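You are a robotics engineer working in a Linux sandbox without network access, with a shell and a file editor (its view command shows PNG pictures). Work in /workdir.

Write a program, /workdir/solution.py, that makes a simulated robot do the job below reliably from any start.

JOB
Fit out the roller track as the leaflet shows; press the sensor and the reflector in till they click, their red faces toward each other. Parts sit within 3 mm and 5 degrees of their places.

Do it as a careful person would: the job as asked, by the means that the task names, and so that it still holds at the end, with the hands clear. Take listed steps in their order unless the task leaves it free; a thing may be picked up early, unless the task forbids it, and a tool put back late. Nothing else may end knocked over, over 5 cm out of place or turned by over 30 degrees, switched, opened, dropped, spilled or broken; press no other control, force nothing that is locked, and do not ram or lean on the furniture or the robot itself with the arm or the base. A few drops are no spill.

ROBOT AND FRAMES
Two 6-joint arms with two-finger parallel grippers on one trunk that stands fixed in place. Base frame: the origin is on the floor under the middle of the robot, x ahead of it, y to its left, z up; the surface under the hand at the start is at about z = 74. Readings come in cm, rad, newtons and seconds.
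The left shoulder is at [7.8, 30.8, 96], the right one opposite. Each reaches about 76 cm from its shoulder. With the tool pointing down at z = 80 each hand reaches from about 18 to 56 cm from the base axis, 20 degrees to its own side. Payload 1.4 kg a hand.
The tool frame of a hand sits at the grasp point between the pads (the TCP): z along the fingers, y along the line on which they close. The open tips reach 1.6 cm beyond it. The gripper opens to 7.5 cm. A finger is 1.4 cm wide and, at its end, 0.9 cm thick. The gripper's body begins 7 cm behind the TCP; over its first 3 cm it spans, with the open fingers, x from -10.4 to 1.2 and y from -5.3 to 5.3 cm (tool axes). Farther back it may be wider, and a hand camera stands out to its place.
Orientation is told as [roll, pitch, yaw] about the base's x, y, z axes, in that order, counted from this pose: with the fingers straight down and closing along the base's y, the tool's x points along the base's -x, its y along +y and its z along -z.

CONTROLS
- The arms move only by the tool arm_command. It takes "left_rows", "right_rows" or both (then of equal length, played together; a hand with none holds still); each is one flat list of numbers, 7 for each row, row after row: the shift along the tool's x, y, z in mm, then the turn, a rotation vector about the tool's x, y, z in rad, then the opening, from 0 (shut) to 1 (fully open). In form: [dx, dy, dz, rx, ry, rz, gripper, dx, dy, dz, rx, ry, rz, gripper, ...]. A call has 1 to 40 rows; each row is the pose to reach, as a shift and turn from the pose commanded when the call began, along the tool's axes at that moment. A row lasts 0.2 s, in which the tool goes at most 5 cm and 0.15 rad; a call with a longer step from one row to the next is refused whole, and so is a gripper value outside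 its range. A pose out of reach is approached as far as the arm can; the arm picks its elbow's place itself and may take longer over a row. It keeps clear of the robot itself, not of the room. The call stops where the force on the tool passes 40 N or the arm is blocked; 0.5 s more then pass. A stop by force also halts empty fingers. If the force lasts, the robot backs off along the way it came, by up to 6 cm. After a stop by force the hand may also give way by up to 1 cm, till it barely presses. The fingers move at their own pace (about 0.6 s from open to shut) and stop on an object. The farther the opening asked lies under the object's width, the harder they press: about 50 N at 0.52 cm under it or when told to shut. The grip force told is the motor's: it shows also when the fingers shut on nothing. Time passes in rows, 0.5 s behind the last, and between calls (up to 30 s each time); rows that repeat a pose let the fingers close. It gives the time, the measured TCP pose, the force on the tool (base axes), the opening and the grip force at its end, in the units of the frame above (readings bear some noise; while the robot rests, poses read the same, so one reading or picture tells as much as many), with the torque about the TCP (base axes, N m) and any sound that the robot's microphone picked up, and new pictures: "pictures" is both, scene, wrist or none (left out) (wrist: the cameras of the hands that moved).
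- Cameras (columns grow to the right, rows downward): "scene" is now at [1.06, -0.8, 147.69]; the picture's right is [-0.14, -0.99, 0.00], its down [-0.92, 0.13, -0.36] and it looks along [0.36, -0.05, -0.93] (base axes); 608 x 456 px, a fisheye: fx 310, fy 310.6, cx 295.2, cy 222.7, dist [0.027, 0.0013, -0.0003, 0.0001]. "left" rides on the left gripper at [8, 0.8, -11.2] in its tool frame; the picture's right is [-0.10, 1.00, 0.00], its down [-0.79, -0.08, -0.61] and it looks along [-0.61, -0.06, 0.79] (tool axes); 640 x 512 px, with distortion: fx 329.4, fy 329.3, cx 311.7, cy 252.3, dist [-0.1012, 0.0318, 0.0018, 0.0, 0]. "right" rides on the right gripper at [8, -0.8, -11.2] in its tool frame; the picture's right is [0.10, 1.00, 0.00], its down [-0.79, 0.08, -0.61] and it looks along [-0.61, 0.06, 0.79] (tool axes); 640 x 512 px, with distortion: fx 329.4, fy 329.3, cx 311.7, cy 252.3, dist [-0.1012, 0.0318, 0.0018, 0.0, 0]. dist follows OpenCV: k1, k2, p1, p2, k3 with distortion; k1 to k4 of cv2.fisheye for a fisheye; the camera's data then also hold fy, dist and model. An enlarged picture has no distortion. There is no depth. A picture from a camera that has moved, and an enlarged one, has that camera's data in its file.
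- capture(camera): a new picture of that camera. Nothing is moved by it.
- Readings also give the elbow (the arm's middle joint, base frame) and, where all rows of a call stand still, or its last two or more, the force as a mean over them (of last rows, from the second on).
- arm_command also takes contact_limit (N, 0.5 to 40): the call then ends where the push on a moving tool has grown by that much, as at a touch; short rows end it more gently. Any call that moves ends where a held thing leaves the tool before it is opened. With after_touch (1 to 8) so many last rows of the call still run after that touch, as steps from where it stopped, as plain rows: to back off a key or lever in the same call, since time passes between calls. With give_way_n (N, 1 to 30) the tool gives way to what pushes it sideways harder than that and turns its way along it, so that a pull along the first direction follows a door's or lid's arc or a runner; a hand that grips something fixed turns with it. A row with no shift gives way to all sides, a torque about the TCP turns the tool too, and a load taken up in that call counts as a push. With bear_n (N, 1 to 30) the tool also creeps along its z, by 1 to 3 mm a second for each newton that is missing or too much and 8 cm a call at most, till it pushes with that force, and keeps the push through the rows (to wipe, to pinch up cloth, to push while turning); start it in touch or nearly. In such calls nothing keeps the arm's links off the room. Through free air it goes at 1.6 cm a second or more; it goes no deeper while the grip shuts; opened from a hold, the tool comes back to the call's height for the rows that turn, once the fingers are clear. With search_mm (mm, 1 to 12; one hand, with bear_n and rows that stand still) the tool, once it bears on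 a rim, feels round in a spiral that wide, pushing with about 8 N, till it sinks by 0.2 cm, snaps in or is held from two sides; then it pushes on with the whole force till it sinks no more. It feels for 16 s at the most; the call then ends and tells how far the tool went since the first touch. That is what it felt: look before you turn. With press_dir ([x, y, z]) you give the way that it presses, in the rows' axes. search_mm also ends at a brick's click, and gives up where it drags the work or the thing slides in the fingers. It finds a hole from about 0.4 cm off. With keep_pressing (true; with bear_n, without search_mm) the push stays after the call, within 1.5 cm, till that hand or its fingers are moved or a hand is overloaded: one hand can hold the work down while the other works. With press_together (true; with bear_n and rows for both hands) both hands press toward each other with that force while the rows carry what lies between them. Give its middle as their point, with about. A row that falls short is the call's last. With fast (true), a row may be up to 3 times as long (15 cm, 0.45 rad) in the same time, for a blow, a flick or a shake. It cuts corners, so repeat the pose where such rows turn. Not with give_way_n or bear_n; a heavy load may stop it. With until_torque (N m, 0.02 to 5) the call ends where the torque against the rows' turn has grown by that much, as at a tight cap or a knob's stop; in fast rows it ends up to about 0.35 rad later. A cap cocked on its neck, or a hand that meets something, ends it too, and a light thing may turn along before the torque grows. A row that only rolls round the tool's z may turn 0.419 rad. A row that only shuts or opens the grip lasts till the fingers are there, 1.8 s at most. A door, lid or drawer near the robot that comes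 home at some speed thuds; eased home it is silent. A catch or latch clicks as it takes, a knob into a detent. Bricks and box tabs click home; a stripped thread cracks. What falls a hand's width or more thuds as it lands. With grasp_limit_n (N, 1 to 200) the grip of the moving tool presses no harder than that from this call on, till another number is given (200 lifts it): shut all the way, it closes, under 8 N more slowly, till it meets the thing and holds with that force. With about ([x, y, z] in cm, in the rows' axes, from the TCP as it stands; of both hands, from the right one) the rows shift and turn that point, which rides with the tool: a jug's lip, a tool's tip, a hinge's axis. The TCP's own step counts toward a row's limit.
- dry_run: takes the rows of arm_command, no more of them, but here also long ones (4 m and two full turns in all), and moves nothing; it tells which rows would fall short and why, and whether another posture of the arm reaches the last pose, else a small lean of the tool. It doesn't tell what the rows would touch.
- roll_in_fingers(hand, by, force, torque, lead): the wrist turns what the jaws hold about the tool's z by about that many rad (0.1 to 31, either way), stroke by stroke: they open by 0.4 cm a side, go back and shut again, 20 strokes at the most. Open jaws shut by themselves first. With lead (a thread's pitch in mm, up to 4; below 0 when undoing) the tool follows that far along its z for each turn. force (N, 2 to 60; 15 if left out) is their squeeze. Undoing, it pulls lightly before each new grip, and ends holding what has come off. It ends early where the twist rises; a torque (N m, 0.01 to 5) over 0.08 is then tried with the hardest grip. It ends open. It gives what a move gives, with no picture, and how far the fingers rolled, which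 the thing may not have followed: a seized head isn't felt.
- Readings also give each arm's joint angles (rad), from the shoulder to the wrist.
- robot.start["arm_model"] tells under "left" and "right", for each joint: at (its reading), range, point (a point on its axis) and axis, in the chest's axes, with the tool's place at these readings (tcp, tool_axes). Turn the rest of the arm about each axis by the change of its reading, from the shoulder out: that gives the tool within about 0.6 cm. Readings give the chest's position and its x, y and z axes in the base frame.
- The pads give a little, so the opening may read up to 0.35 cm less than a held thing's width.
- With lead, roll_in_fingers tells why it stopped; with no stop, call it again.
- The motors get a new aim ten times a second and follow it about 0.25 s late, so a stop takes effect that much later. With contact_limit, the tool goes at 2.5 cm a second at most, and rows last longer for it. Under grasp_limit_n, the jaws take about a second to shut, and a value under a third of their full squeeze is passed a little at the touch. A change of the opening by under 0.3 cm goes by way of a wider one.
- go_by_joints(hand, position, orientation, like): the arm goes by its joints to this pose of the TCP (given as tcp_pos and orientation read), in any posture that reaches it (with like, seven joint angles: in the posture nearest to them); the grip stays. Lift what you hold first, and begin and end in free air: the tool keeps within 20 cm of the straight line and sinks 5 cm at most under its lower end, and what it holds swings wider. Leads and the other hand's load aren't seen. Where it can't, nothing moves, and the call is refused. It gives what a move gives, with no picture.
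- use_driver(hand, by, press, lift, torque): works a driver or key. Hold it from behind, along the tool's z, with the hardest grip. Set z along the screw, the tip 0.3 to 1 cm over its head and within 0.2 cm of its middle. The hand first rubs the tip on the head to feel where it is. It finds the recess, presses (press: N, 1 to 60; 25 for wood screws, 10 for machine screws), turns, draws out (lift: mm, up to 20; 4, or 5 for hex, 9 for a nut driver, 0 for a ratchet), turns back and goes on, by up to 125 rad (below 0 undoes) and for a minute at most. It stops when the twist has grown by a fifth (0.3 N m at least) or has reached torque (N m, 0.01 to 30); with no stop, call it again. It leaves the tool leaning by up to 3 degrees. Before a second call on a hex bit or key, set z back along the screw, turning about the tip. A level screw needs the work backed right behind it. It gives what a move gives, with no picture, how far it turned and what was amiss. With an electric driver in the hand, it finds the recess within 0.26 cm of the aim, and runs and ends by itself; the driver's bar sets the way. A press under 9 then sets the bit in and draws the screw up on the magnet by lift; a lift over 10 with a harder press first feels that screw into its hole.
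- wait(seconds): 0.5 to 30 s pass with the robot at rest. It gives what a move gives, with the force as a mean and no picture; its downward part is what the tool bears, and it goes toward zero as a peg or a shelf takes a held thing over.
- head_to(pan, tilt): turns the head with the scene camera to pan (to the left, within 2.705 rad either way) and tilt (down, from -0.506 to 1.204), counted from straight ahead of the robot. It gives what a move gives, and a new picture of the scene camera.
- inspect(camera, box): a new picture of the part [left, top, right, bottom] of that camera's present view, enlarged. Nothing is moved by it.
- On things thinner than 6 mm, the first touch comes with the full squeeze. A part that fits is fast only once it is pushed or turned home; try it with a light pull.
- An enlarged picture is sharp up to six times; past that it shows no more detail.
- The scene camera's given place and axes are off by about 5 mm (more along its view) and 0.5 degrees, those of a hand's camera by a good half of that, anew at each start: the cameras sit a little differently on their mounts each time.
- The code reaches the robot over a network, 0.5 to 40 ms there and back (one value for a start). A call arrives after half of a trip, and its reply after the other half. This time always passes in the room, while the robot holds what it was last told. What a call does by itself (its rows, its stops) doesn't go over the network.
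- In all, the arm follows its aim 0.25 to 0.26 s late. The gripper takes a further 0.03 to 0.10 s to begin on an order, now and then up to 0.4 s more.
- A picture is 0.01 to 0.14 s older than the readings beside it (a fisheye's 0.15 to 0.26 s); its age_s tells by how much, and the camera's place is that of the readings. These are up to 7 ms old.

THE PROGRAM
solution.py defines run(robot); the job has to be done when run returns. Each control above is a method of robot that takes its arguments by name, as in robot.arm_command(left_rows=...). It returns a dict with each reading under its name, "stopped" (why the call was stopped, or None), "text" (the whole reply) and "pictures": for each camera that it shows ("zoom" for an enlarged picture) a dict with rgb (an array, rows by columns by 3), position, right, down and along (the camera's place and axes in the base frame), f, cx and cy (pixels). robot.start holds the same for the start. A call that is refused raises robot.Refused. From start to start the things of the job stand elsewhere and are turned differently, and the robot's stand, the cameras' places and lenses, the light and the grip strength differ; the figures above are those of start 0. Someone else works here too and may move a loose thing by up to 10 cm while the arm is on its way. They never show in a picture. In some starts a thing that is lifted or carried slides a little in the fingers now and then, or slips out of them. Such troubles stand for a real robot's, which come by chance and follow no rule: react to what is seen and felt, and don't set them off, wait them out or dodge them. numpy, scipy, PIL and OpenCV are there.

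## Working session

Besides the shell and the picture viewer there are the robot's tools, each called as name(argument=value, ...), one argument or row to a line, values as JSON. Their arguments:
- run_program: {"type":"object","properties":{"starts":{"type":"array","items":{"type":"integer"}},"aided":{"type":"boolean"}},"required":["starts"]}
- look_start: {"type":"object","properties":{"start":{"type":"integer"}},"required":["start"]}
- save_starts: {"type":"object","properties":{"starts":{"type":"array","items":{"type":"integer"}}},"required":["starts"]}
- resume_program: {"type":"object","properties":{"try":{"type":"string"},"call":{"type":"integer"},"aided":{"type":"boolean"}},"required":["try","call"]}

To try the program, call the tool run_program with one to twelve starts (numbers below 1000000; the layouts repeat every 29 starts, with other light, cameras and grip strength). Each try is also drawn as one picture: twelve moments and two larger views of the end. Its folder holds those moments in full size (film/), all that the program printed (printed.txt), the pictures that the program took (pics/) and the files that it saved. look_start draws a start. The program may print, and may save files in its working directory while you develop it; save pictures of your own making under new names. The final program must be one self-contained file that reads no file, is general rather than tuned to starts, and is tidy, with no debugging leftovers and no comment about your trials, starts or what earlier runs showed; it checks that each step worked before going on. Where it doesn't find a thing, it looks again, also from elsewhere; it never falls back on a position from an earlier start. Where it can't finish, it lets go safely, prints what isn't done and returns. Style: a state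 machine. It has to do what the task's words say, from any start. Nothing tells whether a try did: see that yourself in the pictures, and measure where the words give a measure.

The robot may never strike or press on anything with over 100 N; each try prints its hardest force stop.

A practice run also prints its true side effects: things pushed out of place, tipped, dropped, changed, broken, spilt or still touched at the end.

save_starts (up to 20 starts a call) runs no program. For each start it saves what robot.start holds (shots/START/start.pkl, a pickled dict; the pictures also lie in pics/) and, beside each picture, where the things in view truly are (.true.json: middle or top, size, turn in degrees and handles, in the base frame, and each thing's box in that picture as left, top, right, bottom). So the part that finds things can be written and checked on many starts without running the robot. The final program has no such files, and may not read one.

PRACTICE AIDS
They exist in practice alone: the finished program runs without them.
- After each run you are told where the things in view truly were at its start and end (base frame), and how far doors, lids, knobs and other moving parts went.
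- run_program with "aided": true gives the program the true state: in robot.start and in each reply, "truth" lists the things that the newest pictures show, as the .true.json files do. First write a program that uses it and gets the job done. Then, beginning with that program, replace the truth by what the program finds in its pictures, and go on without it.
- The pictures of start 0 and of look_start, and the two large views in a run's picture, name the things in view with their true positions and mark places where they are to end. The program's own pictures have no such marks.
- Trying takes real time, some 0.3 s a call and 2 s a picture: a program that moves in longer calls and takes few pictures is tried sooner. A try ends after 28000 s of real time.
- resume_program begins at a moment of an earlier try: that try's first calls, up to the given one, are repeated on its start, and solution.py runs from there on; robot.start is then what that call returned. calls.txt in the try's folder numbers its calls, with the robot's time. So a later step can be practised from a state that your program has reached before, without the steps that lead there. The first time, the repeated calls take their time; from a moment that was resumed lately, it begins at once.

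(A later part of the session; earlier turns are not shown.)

```bash
cd /workdir/dev && python show.py 038_start18 38_start18:173 175 183 191 038_start27:179 038_start27:184 038_start27:188 038_start27:193 -c -s370 2>/dev/null || python show.py 038_start18 173 175 183 187 038_start27:179 038_start27:184 038_start27:188 038_start27:193 -c -s370
```

```text
(no output)
```

View /workdir/pics/show.png

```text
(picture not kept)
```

```bash
cd /workdir && cat src/40_arm.py
```

```text
# -------------------------------------------------------------------------------------- arms

FULL_OPENING = 7.5
JOINTS = [0, 1, 3, 4, 5, 6]


class Dropped(Exception):
    """The part has left the fingers."""


def subdivided(postures, count):
    return np.vstack([np.linspace(a, b, count, endpoint=False) for a, b in zip(postures, postures[1:])] + [postures[-1]])


def resampled(postures, efforts, shares):
    """The postures at these shares of the way, given the effort of each step from one to the next."""
    marks = np.r_[0, np.cumsum(efforts + 1e-9)]
    return np.stack([np.interp(shares * marks[-1], marks, column) for column in postures.T], -1)


class Chain:
    """Forward and inverse kinematics of one arm in the base frame, for many postures at once."""

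    def __init__(self, start, side):
        model = start["arm_model"][side]
        chest = pose(start["chest position"], Rotation.from_matrix(np.transpose(start["chest axes"])).as_matrix())
        self.zero, self.limits = np.array(model["at"])[JOINTS], np.array(model["range"])[JOINTS].T
        self.points = place(chest, np.array(model["point"])[JOINTS])
        self.axes = unit(np.array(model["axis"])[JOINTS] @ chest[:3, :3].T)
        self.tool = chest @ pose(model["tcp"], Rotation.from_matrix(np.transpose(model["tool_axes"])).as_matrix())

    def links(self, joints):
        """How each link lies, compared with the posture in which the model is given."""
        spins = turn(((joints - self.zero)[..., None] * self.axes).reshape(-1, 3)).reshape(joints.shape + (3, 3))
        steps = pose(self.points - (spins @ self.points[..., None])[..., 0], spins)
        return list(itertools.accumulate(np.moveaxis(steps, -3, 0), np.matmul))

    def forward(self, joints):
        return self.links(joints)[-1] @ self.tool

    def jacobian(self, joints):
        links = np.array(self.links(joints))
        axes = (links[:, :3, :3] @ self.axes[..., None])[..., 0]
        levers = (links[-1] @ self.tool)[:3, 3] - place(links, self.points[:, None])[:, 0]
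        return np.c_[np.cross(axes, levers), axes].T

    def backward(self, goals):
        """Joint angles for the goals, and for each whether it is reached."""
        joints, _ = self.estimate(goals)
        return self.estimate(goals @ inverse(self.forward(joints)) @ goals)

    def estimate(self, goals):
        """The closed solution: the arm lies in an upright plane, whose points are complex numbers here."""
        hub, normal, pitch_axis, roll_axis = self.points[0], self.axes[1], self.axes[4], self.axes[5]
        outward = np.cross(normal, Z)
        wrist = self.points[5] + roll_axis * (roll_axis @ (self.points[4] - self.points[5]))
        motion = goals @ inverse(self.tool)
        reach = place(motion, wrist[None])[..., 0, :] - hub
        swing = angle_about(Z, wrist - hub, reach)
        back = turn(-np.multiply.outer(swing, Z))
        hand, plane = back @ motion[..., :3, :3], outward + 1j * Z
        tilt = angle_about(normal, np.cross(normal, roll_axis), np.cross(normal, hand @ roll_axis))
        shoulder, elbow, joint = (self.points[1:4] - hub) @ plane
        line = (back @ reach[..., None])[..., 0] @ plane - np.exp(-1j * tilt) * ((wrist - hub) @ plane - joint) - shoulder
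        upper, fore = elbow - shoulder, joint - elbow
        cosine = (np.abs(line) ** 2 - abs(upper) ** 2 - abs(fore) ** 2) / (2 * abs(upper * fore))
        bend = np.arccos(np.clip(cosine, -1, 1)) - np.angle(upper / fore)
        lift = np.angle((upper + fore * np.exp(-1j * bend)) / line)
        hand = turn(-np.multiply.outer(tilt, normal)) @ hand
        lean = angle_about(pitch_axis, roll_axis, hand @ roll_axis)
        roll = angle_about(roll_axis, pitch_axis, turn(-np.multiply.outer(lean, pitch_axis)) @ hand @ pitch_axis)
        joints = self.zero + np.stack([swing * np.sign(self.axes[0, 2]), lift, bend, tilt - lift - bend, lean, roll], -1)
        return (joints + np.pi) % (2 * np.pi) - np.pi, np.abs(cosine) < 1


class Arm:
    """One arm with its gripper and camera, working in the world frame.

    The joints' readings are off by some degrees. These offsets, and the base's place, are
    learnt from pictures of the track. `aim` is the posture commanded, `held` the pose of the
    gripped part in the tool frame.
    """

    ERROR_SPREAD = np.r_[np.array([1.0, 1.2, 1.5, 3.5, 2.0, 2.5]) * DEG, 0.7, 0.7, 0.3, np.full(3, 0.3 * DEG)]
    PLAY = spread(0.12, 0.3)
    PARKED = np.array([-1.6, 0.05, 1.7, 1.35, np.pi / 2, 0.0])

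    def __init__(self, robot, side):
        self.robot, self.side, self.chain = robot, side, Chain(robot.start, side)
        self.take_readings(robot.start)
        self.aim, self.opening, self.heard = self.joints, FULL_OPENING, ""
        self.held = None
        self.mount = inverse(self.chain.forward(self.joints)) @ camera_pose(robot.start["pictures"][side])
        self.mount_spread = levered(spread(0.3, 0.25), -self.mount[:3, 3])
        self.base, self.trim, self.tint, self.sightings = np.eye(4), np.eye(4), (1, 1, 1), []
        self.errors, self.error_spread = np.zeros(12), np.diag(self.ERROR_SPREAD**2)

    def reading(self, name):
        return self.reply[f"{self.side}_{name}"]

    def take_readings(self, reply):
        """The joints' readings are rounded coarsely, so the angles are taken from the tool's pose."""
        self.reply = reply
        tool = pose(self.reading("tcp_pos"), Rotation.from_euler("xyz", self.reading("orientation")).as_matrix() @ TOOL_DOWN)
        self.joints = self.chain.backward(tool)[0]

    @property
    def tool(self):
        return self.tool_at(self.joints)

    @property
    def shoulder(self):
        return place(self.base, self.chain.points)[0]

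    def tool_at(self, joints):
        return self.trim @ nudged(self.base, self.errors[6:]) @ self.chain.forward(joints + self.errors[:6])

    def sensitivity(self, joints):
        """How the tool's pose changes with the twelve errors."""
        tool, jacobian = self.chain.forward(joints + self.errors[:6]), self.chain.jacobian(joints + self.errors[:6])
        carried = np.eye(6)
        carried[:3, 3:] = np.cross(np.eye(3), self.base[:3, :3] @ tool[:3, 3]).T
        return np.c_[np.kron(np.eye(2), self.base[:3, :3]) @ jacobian, carried]

    def doubt(self):
        """Covariance of the tool's present pose."""
        change = self.sensitivity(self.joints)
        return change @ self.error_spread @ change.T + self.PLAY

    def learn(self, tool, covariance):
        """Take in where the tool was seen to be at the present readings."""
        self.trim = np.eye(4)
        self.sightings.append((self.joints, tool, np.linalg.inv(covariance + self.PLAY)))
        for _ in range(3):
            firmness, pull = np.diag(self.ERROR_SPREAD**-2), -self.errors / self.ERROR_SPREAD**2
            for joints, seen, weight in self.sightings:
                change, miss = self.sensitivity(joints), gap(seen, self.tool_at(joints))
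                weight = weight / (1 + miss @ weight @ miss / 30)**0.5
                firmness, pull = firmness + change.T @ weight @ change, pull + change.T @ weight @ miss
            self.error_spread = np.linalg.inv(firmness)
            self.errors = self.errors + self.error_spread @ pull

    def anchor(self, tool):
        """Make the present readings stand for this pose."""
        self.trim = tool @ inverse(self.tool) @ self.trim

    def solve(self, tools):
        """Readings that put the tool at these poses, and how far (rad) they keep from any limit."""
        joints, reached = self.chain.backward(inverse(self.trim @ nudged(self.base, self.errors[6:])) @ tools)
        joints = joints - self.errors[:6]
        room = np.minimum(joints - self.chain.limits[0], self.chain.limits[1] - joints)
        room[..., 2] = 0.7 * (room[..., 2] - 0.36)
        return joints, np.where(reached, room.min(-1), -1.0)

    def play(self, path):
        """Run through a list of postures, one a row. Tells whether the arm got through.

        A nearly straight elbow is moved more slowly, or the hand would stray from its readings.
        """
        path = np.vstack([self.aim, path])
        efforts = np.maximum(1, np.abs(np.diff(4.0 / np.maximum(path[:, 2], 0.3) ** 2)))
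        path = resampled(path, efforts, span(0, efforts.sum(), 1)[1:] / efforts.sum())
        for first in range(0, len(path), 40):
            piece = path[first:first + 40]
            steps = inverse(self.chain.forward(self.aim)) @ self.chain.forward(piece)
            rows = np.c_[10 * steps[:, :3, 3], turn_vector(steps[:, :3, :3]), np.full(len(piece), self.opening / FULL_OPENING)]
            self.take_readings(self.robot.arm_command(**{f"{self.side}_rows": rows.ravel().tolist()}))
            LOG.call(self, piece, {})  # DEV
            self.heard += " ".join(re.findall("heard:.*", self.reply["text"]))
            halted = bool(self.reply["stopped"]) or "out of reach" in self.reply["text"]
            self.aim = self.joints if halted else piece[-1]
            if self.held is not None and self.reading("width") < 0.25:
                self.held = None
                raise Dropped
            if halted:
                return False
        return True

    def path(self, postures, pace=1.0):
        """Rows through the postures, by the joints, easing in and out."""
        fine = subdivided(postures, 24)
        tools = self.chain.forward(fine)
        steps = gap(tools[1:], tools[:-1])
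        efforts = np.max([np.linalg.norm(steps[:, :3], axis=1) / 4.2, np.linalg.norm(steps[:, 3:], axis=1) / 0.125,
                          np.abs(np.diff(fine, axis=0)).max(1) / 0.15], axis=0)
        rows = np.arange(int(efforts.sum() / pace) + 3)
        speeds = np.minimum(3, np.minimum(rows, rows[::-1]) + 1)
        return resampled(fine, efforts, np.cumsum(speeds) / speeds.sum())

    def aims(self, steps):
        """Postures that lie by these small steps (world axes) from the one commanded."""
        return self.solve(nudged(self.tool_at(self.aim), steps))[0]

    def shift(self, step, pace=0.6):
        """Move the command along a straight line, by at most `pace` a row."""
        count = int(max(np.linalg.norm(step[:3]), 12 * np.linalg.norm(step[3:])) / pace) + 1
        return self.play(self.aims(np.outer(np.arange(1, count + 1) / count, step)))

    def glide(self, tool, pace=0.6):
        return self.shift(gap(tool, self.tool), pace)

    def rise(self, height, pace=0.4):
        return self.shift(np.r_[height * Z, 0, 0, 0], pace)

    def lag(self):
        """The step from where the tool is to where it is told to be."""
        return gap(self.tool_at(self.aim), self.tool)

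    def lower(self, tool, stride=0.25, way=Z):
        """Go down to a pose by short steps, each of which also mends the sideways error.

        The joints stick and slip, so this is more exact than corrections at rest.
        Tells whether the tool got there or is held up.
        """
        for _ in range(30):
            miss = gap(tool, self.tool)
            ahead = -miss[:3] @ way
            if ahead < 0.12:
                return True
            step = 0.6 * miss
            step[:3] += way * (0.6 * ahead - min(ahead, stride))
            if self.lag()[:3] @ way < -0.75 or not self.shift(step, stride / 5):
                break
        return False

    def wiggle(self, radius, turns=5):
        """Circle round in a widening spiral and back to the middle."""
        share = np.arange(1, 7 * turns + 5) / (7 * turns)
        angles, radii = 2 * np.pi * turns * share, radius * np.interp(share, [0, 1, share[-1]], [0.2, 1, 0])
        return self.play(self.aims(np.c_[radii * np.cos(angles), radii * np.sin(angles), np.zeros((len(share), 4))]))

    def swivel(self, point, angle):
        """Turn to and fro about an upright axis through a point, by up to this angle."""
        share = np.arange(1, 41) / 40
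        turns = np.outer(angle * np.sin(6 * np.pi * share) * np.interp(share, [0, 0.4, 0.6, 1], [0.3, 1, 1, 0.1]), Z)
        return self.play(self.aims(np.c_[np.cross(turns, self.tool[:3, 3] - point), turns]))

    def set_opening(self, width):
        self.opening = float(np.clip(width, 0, FULL_OPENING))
        self.play([self.aim] * 4)

    def look(self):
        picture = self.robot.capture(camera=self.side)["pictures"][self.side]
        return View(picture, self.tool @ self.mount, self.tint)

    def hand(self):
        """The gripper, as something that blocks the sight."""
        return self.tool, finger_solids(self.reading("width")) + [PALM]

    def find_mount(self, view):
        """Refine the camera's place on the gripper from the outline of the open fingers."""
        fingers = Shape(finger_solids(self.reading("width"), 3), step=0.15)
        view.camera = self.mount
        view.nearness = view.void.copy()
        view.nearness[int(view.centre[1] + 0.2 * view.f):] = 9
        found = fit_widely(view, fingers, np.eye(4), self.mount_spread)
        if found.edges > 0.3:
            self.mount = inverse(found.pose) @ self.mount
            self.mount_spread = found.covariance + spread(0.03, 0.05)
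        LOG.fit("mount", view, fingers, found)  # DEV
        view.camera = self.tool @ self.mount
```

```bash
cd /workdir; ls; ls src; wc src/*; cat src/60_plan.py
```

```text
build.py
dev
pics
runs
shots
solution.py
src
start0
tools
10_geometry.py
20_shapes.py
30_vision.py
40_arm.py
45_head.py
50_bench.py
60_plan.py
70_job.py
devlog.py
   100    459   3370 src/10_geometry.py
   221   1519  11913 src/20_shapes.py
   357   2370  20155 src/30_vision.py
   263   1471  13230 src/40_arm.py
    56    333   3021 src/45_head.py
   336   2412  19661 src/50_bench.py
   291   2172  17712 src/60_plan.py
   508   2724  25273 src/70_job.py
    66    316   4799 src/devlog.py
  2198  13776 119134 total
# ---------------------------------------------------------------------------------- planning

# How far each finger stands off a part, the margins asked beside and under it, and the cost.
# The first is a last resort for picking up: a finger may graze what is next to the part.
ROOMS = ((0.1, 0.0, -0.2, 20.0), (0.12, 0.1, 0.0, 9.0), (0.25, 0.2, 0.17, 3.0), (0.5, 0.2, 0.17, 1.5), (0.8, 0.3, 0.17, 0.3), (1.3, 0.5, 0.17, 0.0))
DETOUR = 4.0


def posture_costs(arm, tools, relief):
    """What it costs to have the hand's body at each pose; infinite where it cannot be."""
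    costs = np.full(len(tools), np.inf)
    live = (tools[:, 2, 2] < -0.4) & (np.linalg.norm(tools[:, :2, 3] - arm.shoulder[:2], axis=1) < 75)
    live[live] = relief.clearance(tools[live], BODY_POINTS, 0.5) > 0.3
    if live.any():
        room = np.minimum(arm.solve(tools[live])[1], arm.solve(raised(tools[live], 3.0))[1])
        crowding = sum(ramp(relief.clearance(tools[live], BODY_POINTS, margin), margin + 0.5, 0) for margin in (1.0, 2.0))
        eyes = (raised(tools[live], 3.0) @ arm.mount)[:, None, :3, 3]
        rays = eyes + (tools[live, None, :3, 3] - eyes) * span(0.1, 0.6, 0.1)[:, None]
        blind = (relief.under(rays, 2.0) > np.maximum(rays[..., 2], 10)).any(1)
        costs[live] = np.where(room > 0.02, 5 * ramp(room, 0.4, 0.03) ** 2 + 1.5 * crowding + 12 * blind, np.inf)
    return costs


def grip_costs(arm, tools, widths, relief, weight=1.0, rooms=ROOMS):
    """What it costs to have the fingers round a part at each pose, and how far they may stand off."""
    costs, gaps = np.full(len(tools), np.inf), np.zeros(len(tools))
    for width in np.unique(widths):
        free = widths == width
        for room, beside, under, cost in rooms:
            free[free] = relief.clearance(tools[free], finger_points(width + 2 * room), beside) > under
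            costs[free], gaps[free] = weight * cost, room
        free, fins = (widths == width) & (gaps > 0), finger_points(width + 1.0)
        costs[free] += 1.5 * (relief.clearance(tools[free], fins[fins[:, 2] < 0], 0.5) < 0.4)
        costs[free] += 1.8 * ramp(relief.clearance(tools[free], fins, 0.5), 0.4, 0.1)
    costs[gaps > 0] += posture_costs(arm, tools[gaps > 0], relief)
    return costs, gaps


class Move:
    """One arm takes a part from `source` to `target`; these are poses of the part.

    `grip` is the tool's pose in the part's frame, `seat` the place in the track, if it goes to one.
    `entry` is how deep it goes into a seat or a berth. A move without a target only closes the fingers on the part.
    """

    def __init__(self, arm, part, cost, start, pick, gap, target=None, release_gap=0.0, goal=None):
        self.arm, self.part, self.cost, kind = arm, part, cost, part.kind
        self.source, self.grip, self.width = start @ kind.turns[pick[0]], kind.grips[pick[1]], kind.widths[pick[1]]
        self.turn, self.gap, self.target, self.release_gap = inverse(part.pose) @ self.source, gap, target, release_gap
        self.seat = goal if among(goal, kind.places) else None
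        self.entry = kind.entry if among(goal, kind.places + list(kind.berths)) else 0.0
        self.gripped = None

    @property
    def way(self):
        """The side from which the hand comes."""
        return self.source[:3, 2] if self.part.kind.rolls else Z

    def over_source(self, height):
        return pose(self.way * height) @ self.source @ self.grip


def among(frame, frames):
    return any(frame is other for other in frames)


def cheapest(moves):
    return min((move for move in moves if move), key=lambda move: move.cost, default=None)


class Planner:
    """Decides which part goes where next, by which arm and in which grip."""

    def __init__(self, bench, arms):
        self.bench, self.arms, self.failed, self.sights = bench, arms, [], []

    def pick_costs(self, arm, kind, start, picks, relief):
        """What each of these picks costs for a part that lies at `start`, and how far the fingers may stand off."""
        turns, grips = picks.T
        tools = start @ kind.turns[turns] @ kind.grips[grips]
        costs, gaps = grip_costs(arm, tools, kind.widths[grips], relief)
        for tool in self.failed:
            costs += 4 * (np.linalg.norm(gap(tool, tools) * (1, 1, 1, 6, 6, 6), axis=1) < 1.5)
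        return costs + kind.pick_costs[turns, grips], gaps

    def move(self, arm, part, start, goals, relief, bound=np.inf):
        """The arm's easiest move of a part to one of the goals (pairs of cost and pose), if under the bound."""
        kind, best = part.kind, None
        ends = (np.array([frame for _, frame in goals])[:, None] @ kind.twins).reshape(-1, 4, 4)
        extras = np.repeat([cost for cost, _ in goals], len(kind.twins))
        weight = 1.0 if kind.clicks and not among(goals[0][1], kind.places) else 0.4
        for batch in kind.batches:
            turns, grips = batch.T
            if kind.pick_costs[turns[0], grips[0]] + extras.min() >= bound:
                break
            costs, gaps = self.pick_costs(arm, kind, start, batch, relief)
            order = np.argsort(costs)[:np.sum(costs + extras.min() < bound)]
            order = order[np.sort(np.unique(grips[order], return_index=True)[1])][:max(16, 600 // len(ends))]
            if len(order):
                tools = (ends[:, None] @ kind.grips[grips[order]]).reshape(-1, 4, 4)
                put_costs, put_gaps = grip_costs(arm, tools, np.tile(kind.widths[grips[order]], len(ends)), relief, weight, ROOMS[1:])
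                totals = put_costs + np.add.outer(extras, costs[order]).ravel()
                if totals.min() < bound:
                    end, pick = divmod(totals.argmin(), len(order))
                    bound, pick = totals.min(), order[pick]
                    best = Move(arm, part, bound, start, batch[pick], gaps[pick], ends[end], put_gaps[totals.argmin()], goals[end // len(kind.twins)][1])
        return best

    def direct(self, parts, places, *ignored):
        """The easiest move of one of the parts to one of the places, the first place preferred."""
        goals, reliefs = list(enumerate(places)), [self.bench.relief(part, *ignored) for part in parts]
        for bound in (8.0, np.inf):
            best = None
            for (part, relief), arm in itertools.product(zip(parts, reliefs), self.arms):
                best = self.move(arm, part, part.pose, goals, relief, best.cost if best else bound) or best
            if best:
                return best
        return None

    def relay(self, parts, places):
        """A seated roller is moved on, to leave its place to one that cannot be brought so far."""
        seated = [other for other in self.bench.parts if other.kind is parts[0].kind and other.seat is not None]
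        for move in sorted(filter(None, (self.direct([other], places) for other in seated)), key=lambda move: move.cost):
            if onward := self.direct(parts, [move.part.seat], move.part):
                move.cost += onward.cost + DETOUR / 2
                return move
        return None

    def grippers(self, part, *ignored):
        """The arms that can grip a part."""
        relief = self.bench.relief(part, *ignored)
        return [arm for arm in self.arms
                if any(np.isfinite(self.pick_costs(arm, part.kind, part.pose, batch, relief)[0]).any() for batch in part.kind.batches)]

    def swing(self, part):
        """The fingers close askew on one end of a roller, and so swing it round to where it can be gripped."""
        kind, relief, itself, moves = part.kind, self.bench.relief(part), Relief([part.thing]), []
        picks = np.vstack(kind.batches)
        grips = kind.turns[picks[:, 0]] @ kind.grips[picks[:, 1]]
        pads = grips[:, 0, 3] - grips[:, 0, 2] * grips[:, 2, 3] / grips[:, 2, 2]
        for end, angle, room in itertools.product((-2.9, 2.9), np.array([-50, -35, -20, 20, 35, 50]) * DEG, (1.3, 2.5)):
            sweep = part.pose @ pose(end * X, turn(np.outer(np.linspace(0, angle, 10), Z))) @ pose(-end * X)
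            if relief.clearance(sweep, kind.cloud, 0).min() > -0.2 and sweep[-1, 0, 3] > BENCH_X[0] + 7:
                clear = np.abs(pads - end) < 0.6
                for obstacles in (itself, relief):
                    clear[clear] = obstacles.clearance(sweep[-1] @ grips[clear], finger_points(ROLLER_WIDTH + 2 * room), 0.2) > 0.17
                for arm in self.arms if clear.any() else ():
                    costs, gaps = self.pick_costs(arm, kind, sweep[-1], picks[clear], relief)
                    costs = np.where(gaps == ROOMS[-1][0], costs + 3 * DETOUR + 6 * abs(angle) + room, np.inf)
                    if np.isfinite(costs.min()):
                        moves.append(Move(arm, part, costs.min(), sweep[-1], picks[clear][costs.argmin()], room))
        return cheapest(moves)

    def free_spots(self, part, arm, relief):
        """Costs and poses for putting the part down on open, level bench beside the track."""
        kind, ranked = part.kind, []
        spots = lattice(span(BENCH_X[0] + 7, 26, 1.0), span(BENCH_Y[0] + 7, 50, 1.0), [0])
        spots = spots[(np.abs(spots[:, 0]) > 10) | (np.abs(spots[:, 1]) > 19.5)]
        spots[:, 2] = self.bench.fixed.under(spots)
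        spots = spots[spots[:, 2] < 0.7]
        lying = max(kind.rests, key=lambda rest: rest[2] @ part.pose[2, :3])
        for rest, yaw in itertools.product([lying] + [kind.rests[0]] * (lying is not kind.rests[0]), span(0, 330, 30) * DEG):
            if yaw < np.pi or len(kind.twins) == 1:
                frames = kind.lying(turn(Z * yaw) @ rest, spots)
                points = place(frames, kind.cloud[::4])
                level = (np.abs(relief.under(points) - spots[:, 2:]).max(1) < 0.05) & (points[..., 0].min(1) > BENCH_X[0] + 2)
                crowding = np.array([relief.under(points, margin).max(1) - spots[:, 2] for margin in (0.6, 1.5, 3.0)])
                cost = (2 * ramp(crowding[1:], 0, 2.5).sum(0) + spots[:, 2] + np.linalg.norm(spots - part.middle, axis=1) / 30
                        + ((np.linalg.norm(spots[:, :2] - arm.shoulder[:2], axis=1) - 40) / 16) ** 2 + kind.rolls * abs(np.sin(yaw)))
                cost[~level | (crowding[0] > 0.05)] = np.inf
                for rank in range(4):
                    if np.isfinite(cost.min()):
                        best = cost.argmin()
                        ranked.append((cost[best] + rank, cost[best], frames[best]))
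                        cost[np.linalg.norm(spots - spots[best], axis=1) < 8] = np.inf
        return [entry[1:] for entry in sorted(ranked, key=lambda entry: entry[0])[:24]]

    def aside(self, part):
        """A move to a berth or a spot on the bench from which the part can be taken on to its place."""
        kind, relief, moves = part.kind, self.bench.relief(part), []
        later = Relief([(seat, other.shape.solids) for other in KINDS[2:KINDS.index(kind)] for seat in other.places], relief)
        places = [(0, seat) for seat in self.bench.open_places(kind) or kind.places]
        berths = [(-6.0, berth) for berth in kind.berths
                  if np.linalg.norm(gap(berth, part.pose)[:2]) > 1 and relief.clearance(berth, kind.cloud[kind.cloud[:, 2] > 0.3], 0.6) > 0]
        for arm in self.grippers(part):
            goals = []
            for cost, frame in berths + self.free_spots(part, arm, relief):
                onward = cheapest(self.move(other, part, frame, places, later, 9.0) for other in self.arms)
                goals.append((cost + DETOUR + (onward.cost if onward else 15), frame))
            moves.append(goals and self.move(arm, part, part.pose, goals, relief))
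        return cheapest(moves)

    def unblock(self, part):
        """A move that takes away what keeps the fingers from a part."""
        others = [other for other in self.bench.parts if other is not part and not (other.kind.clicks and other.seat is not None)]
        for other in sorted(others, key=lambda other: np.linalg.norm(other.middle - part.middle) - other.kind.radius)[:3]:
            if self.grippers(part, other) and (move := self.aside(other)):
                return move
        return None

    def next_move(self, kind):
        """The next move toward seating the parts of this kind. The track is cleared first."""
        places = self.bench.open_places(kind)
        inside = sorted((part for part in self.bench.loose() if part.in_track), key=lambda part: part.kind is kind)
        parts = inside or self.bench.loose(kind)
        if len(inside) > 1 or parts[0].kind is not kind:
            move = next(filter(None, map(self.aside, inside)), None)
        else:
            move = self.direct(parts, places)
            if not move or move.cost > 9:
                move = cheapest([move, kind.rolls and self.relay(parts, places)] + [self.aside(part) for part in ([move.part] if move else parts)])
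        if not move or move.cost > 4 * DETOUR:
            move = cheapest([move] + [self.swing(part) for part in ([move.part] if move else parts) if part.kind.rolls and part.seat is None])
        return move or next(filter(None, map(self.unblock, parts)), None)

    def viewpoint(self, point, part=None, facing=np.zeros(3)):
        """An arm and a pose from which its camera sees a point: from above, from a new side and, if given, along a line."""
        relief, screen, options = self.bench.relief(), self.bench.relief(part), []
        earlier = np.reshape([sight for target, sight in self.sights if np.linalg.norm(target - point) < 2], (-1, 3))
        for arm in self.arms:
            heading = turn(Z * np.arctan2(*(point - arm.shoulder)[1::-1]))
            axes = [heading @ turn(-Y * lean) @ turn(Z * yaw) @ TOOL_DOWN for lean in span(-10, 40, 10) * DEG for yaw in span(-105, 105, 15) * DEG]
            tools = np.vstack([pose(point, axes) @ pose((ahead, 0, -12)) for ahead in (-2, 3, 8)])
            sights = unit((tools @ arm.mount)[:, :3, 3] - point)
            costs = posture_costs(arm, tools, relief) - 12 * sights[:, 2] - 12 * np.abs(sights @ facing)
            rays = point + sights[:, None] * span(1.2, 14, 0.25)[:, None]
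            costs += sum(5 * (screen.under(rays, margin) > rays[..., 2]).any(1) for margin in (0.1, 0.6))
            costs += 4 * ramp(sights @ earlier.T, 0.9, 1).sum(1)
            costs[relief.clearance(tools, finger_points(FULL_OPENING), 2.0) < 2.5] = np.inf
            options.append((costs.min(), arm, tools[costs.argmin()], sights[costs.argmin()]))
        cost, arm, tool, sight = min(options, key=lambda option: option[0])
        self.sights.append((point, sight))
        return (arm, tool) if np.isfinite(cost) else (None, None)


def escape(arm, joints, points, relief):
    """Postures that lead from this one up into free air, and their clearances.

    After the first bit, the way bends aside from what is tall and from the edge of the arm's reach.
    """
    steps = np.vstack([[1.5 * Z]] + [ring(rise * Z, radius, count=8) for rise in (1.5, 0) for radius in (0.8, 1.8)])
    postures, clearances = [joints], [relief.clearance(arm.tool_at(joints), points, 2.0)]
    while clearances[-1] < 14 and len(postures) < 18:
        tools = pose(steps) @ arm.tool_at(postures[-1])
        tried, room = arm.solve(tools)
        touch, near, wide = (np.minimum(relief.clearance(tools, points, margin), 14) for margin in (0.3, 1.0, 2.0))
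        merit = touch + near + wide - np.linalg.norm(steps[:, :2], axis=1) * (1.5 + 3 * (touch[0] < 2))
        merit[(room < 0.02) | (touch < min(touch[0], 0.3))] = -np.inf
        if np.isinf(merit.max()):
            break
        postures.append(tried[merit.argmax()])
        clearances.append(wide[merit.argmax()])
    return postures, np.array(clearances)


def crossings(arm, start, end):
    """Ways from one posture to another: direct, drawn in toward the shoulder, and with the arm folded."""
    direct = np.linspace(start, end, 7)
    yield list(direct)
    for pull, picks in itertools.product((3, 6, 10, 14, 19), ([0, 1, 2, 3, 4, 5, 6], [0, 0, 2, 3, 4, 6, 6])):
        tools = arm.tool_at(direct[picks])
        inward = unit((arm.shoulder - tools[:, :3, 3]) * (1, 1, 0)) * np.array([0, 0.9, 1, 1, 1, 0.9, 0])[:, None]
        postures, room = arm.solve(pose(pull * inward) @ tools)
        if room[1:-1].min() > 0.02:
            yield list(postures)
    for folded in (0.5, 1):
        middle = direct[3].copy()
        middle[1:5] += folded * (arm.PARKED - middle)[1:5]
        yield [start, middle, end]


def plan_route(arm, goal, relief, load):
    """Legs (lists of postures) from here to the goal: up, across and down. None if there is no way.

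    A load is kept low and over the bench.
    """
    points = np.vstack([finger_points(round(max(arm.opening, arm.reading("width")), 1))[::2], BODY_POINTS, load])
    routes, escapes = [], [escape(arm, joints, points, relief) for joints in (arm.aim, goal)]
    for margin, heights in ((2.0, (2.5, 4.5, 7.0, 10.5)), (2.0, (13.5,)), (1.0, (4.5, 7.0, 10.5, 13.5))):
        for height in heights:
            up, down = (postures[:1 + np.argmax(np.minimum(clearances, height))] for postures, clearances in escapes)
            for across in crossings(arm, up[-1], down[-1]):
                tools = arm.tool_at(subdivided(across, 42 // (len(across) - 1)))
                if relief.clearance(tools, points, margin).min() > 0.9 * margin:
                    cost = tools[:, 2, 3].mean() + len(load[:1]) * 10 * ramp(tools[:, 0, 3], BENCH_X[0] + 8, BENCH_X[0]).max()
                    routes.append((cost, [leg for leg in (up, across, down[::-1]) if len(leg) > 1]))
                    break
        if routes:
            return min(routes, key=lambda route: route[0])[1]
    return None
```

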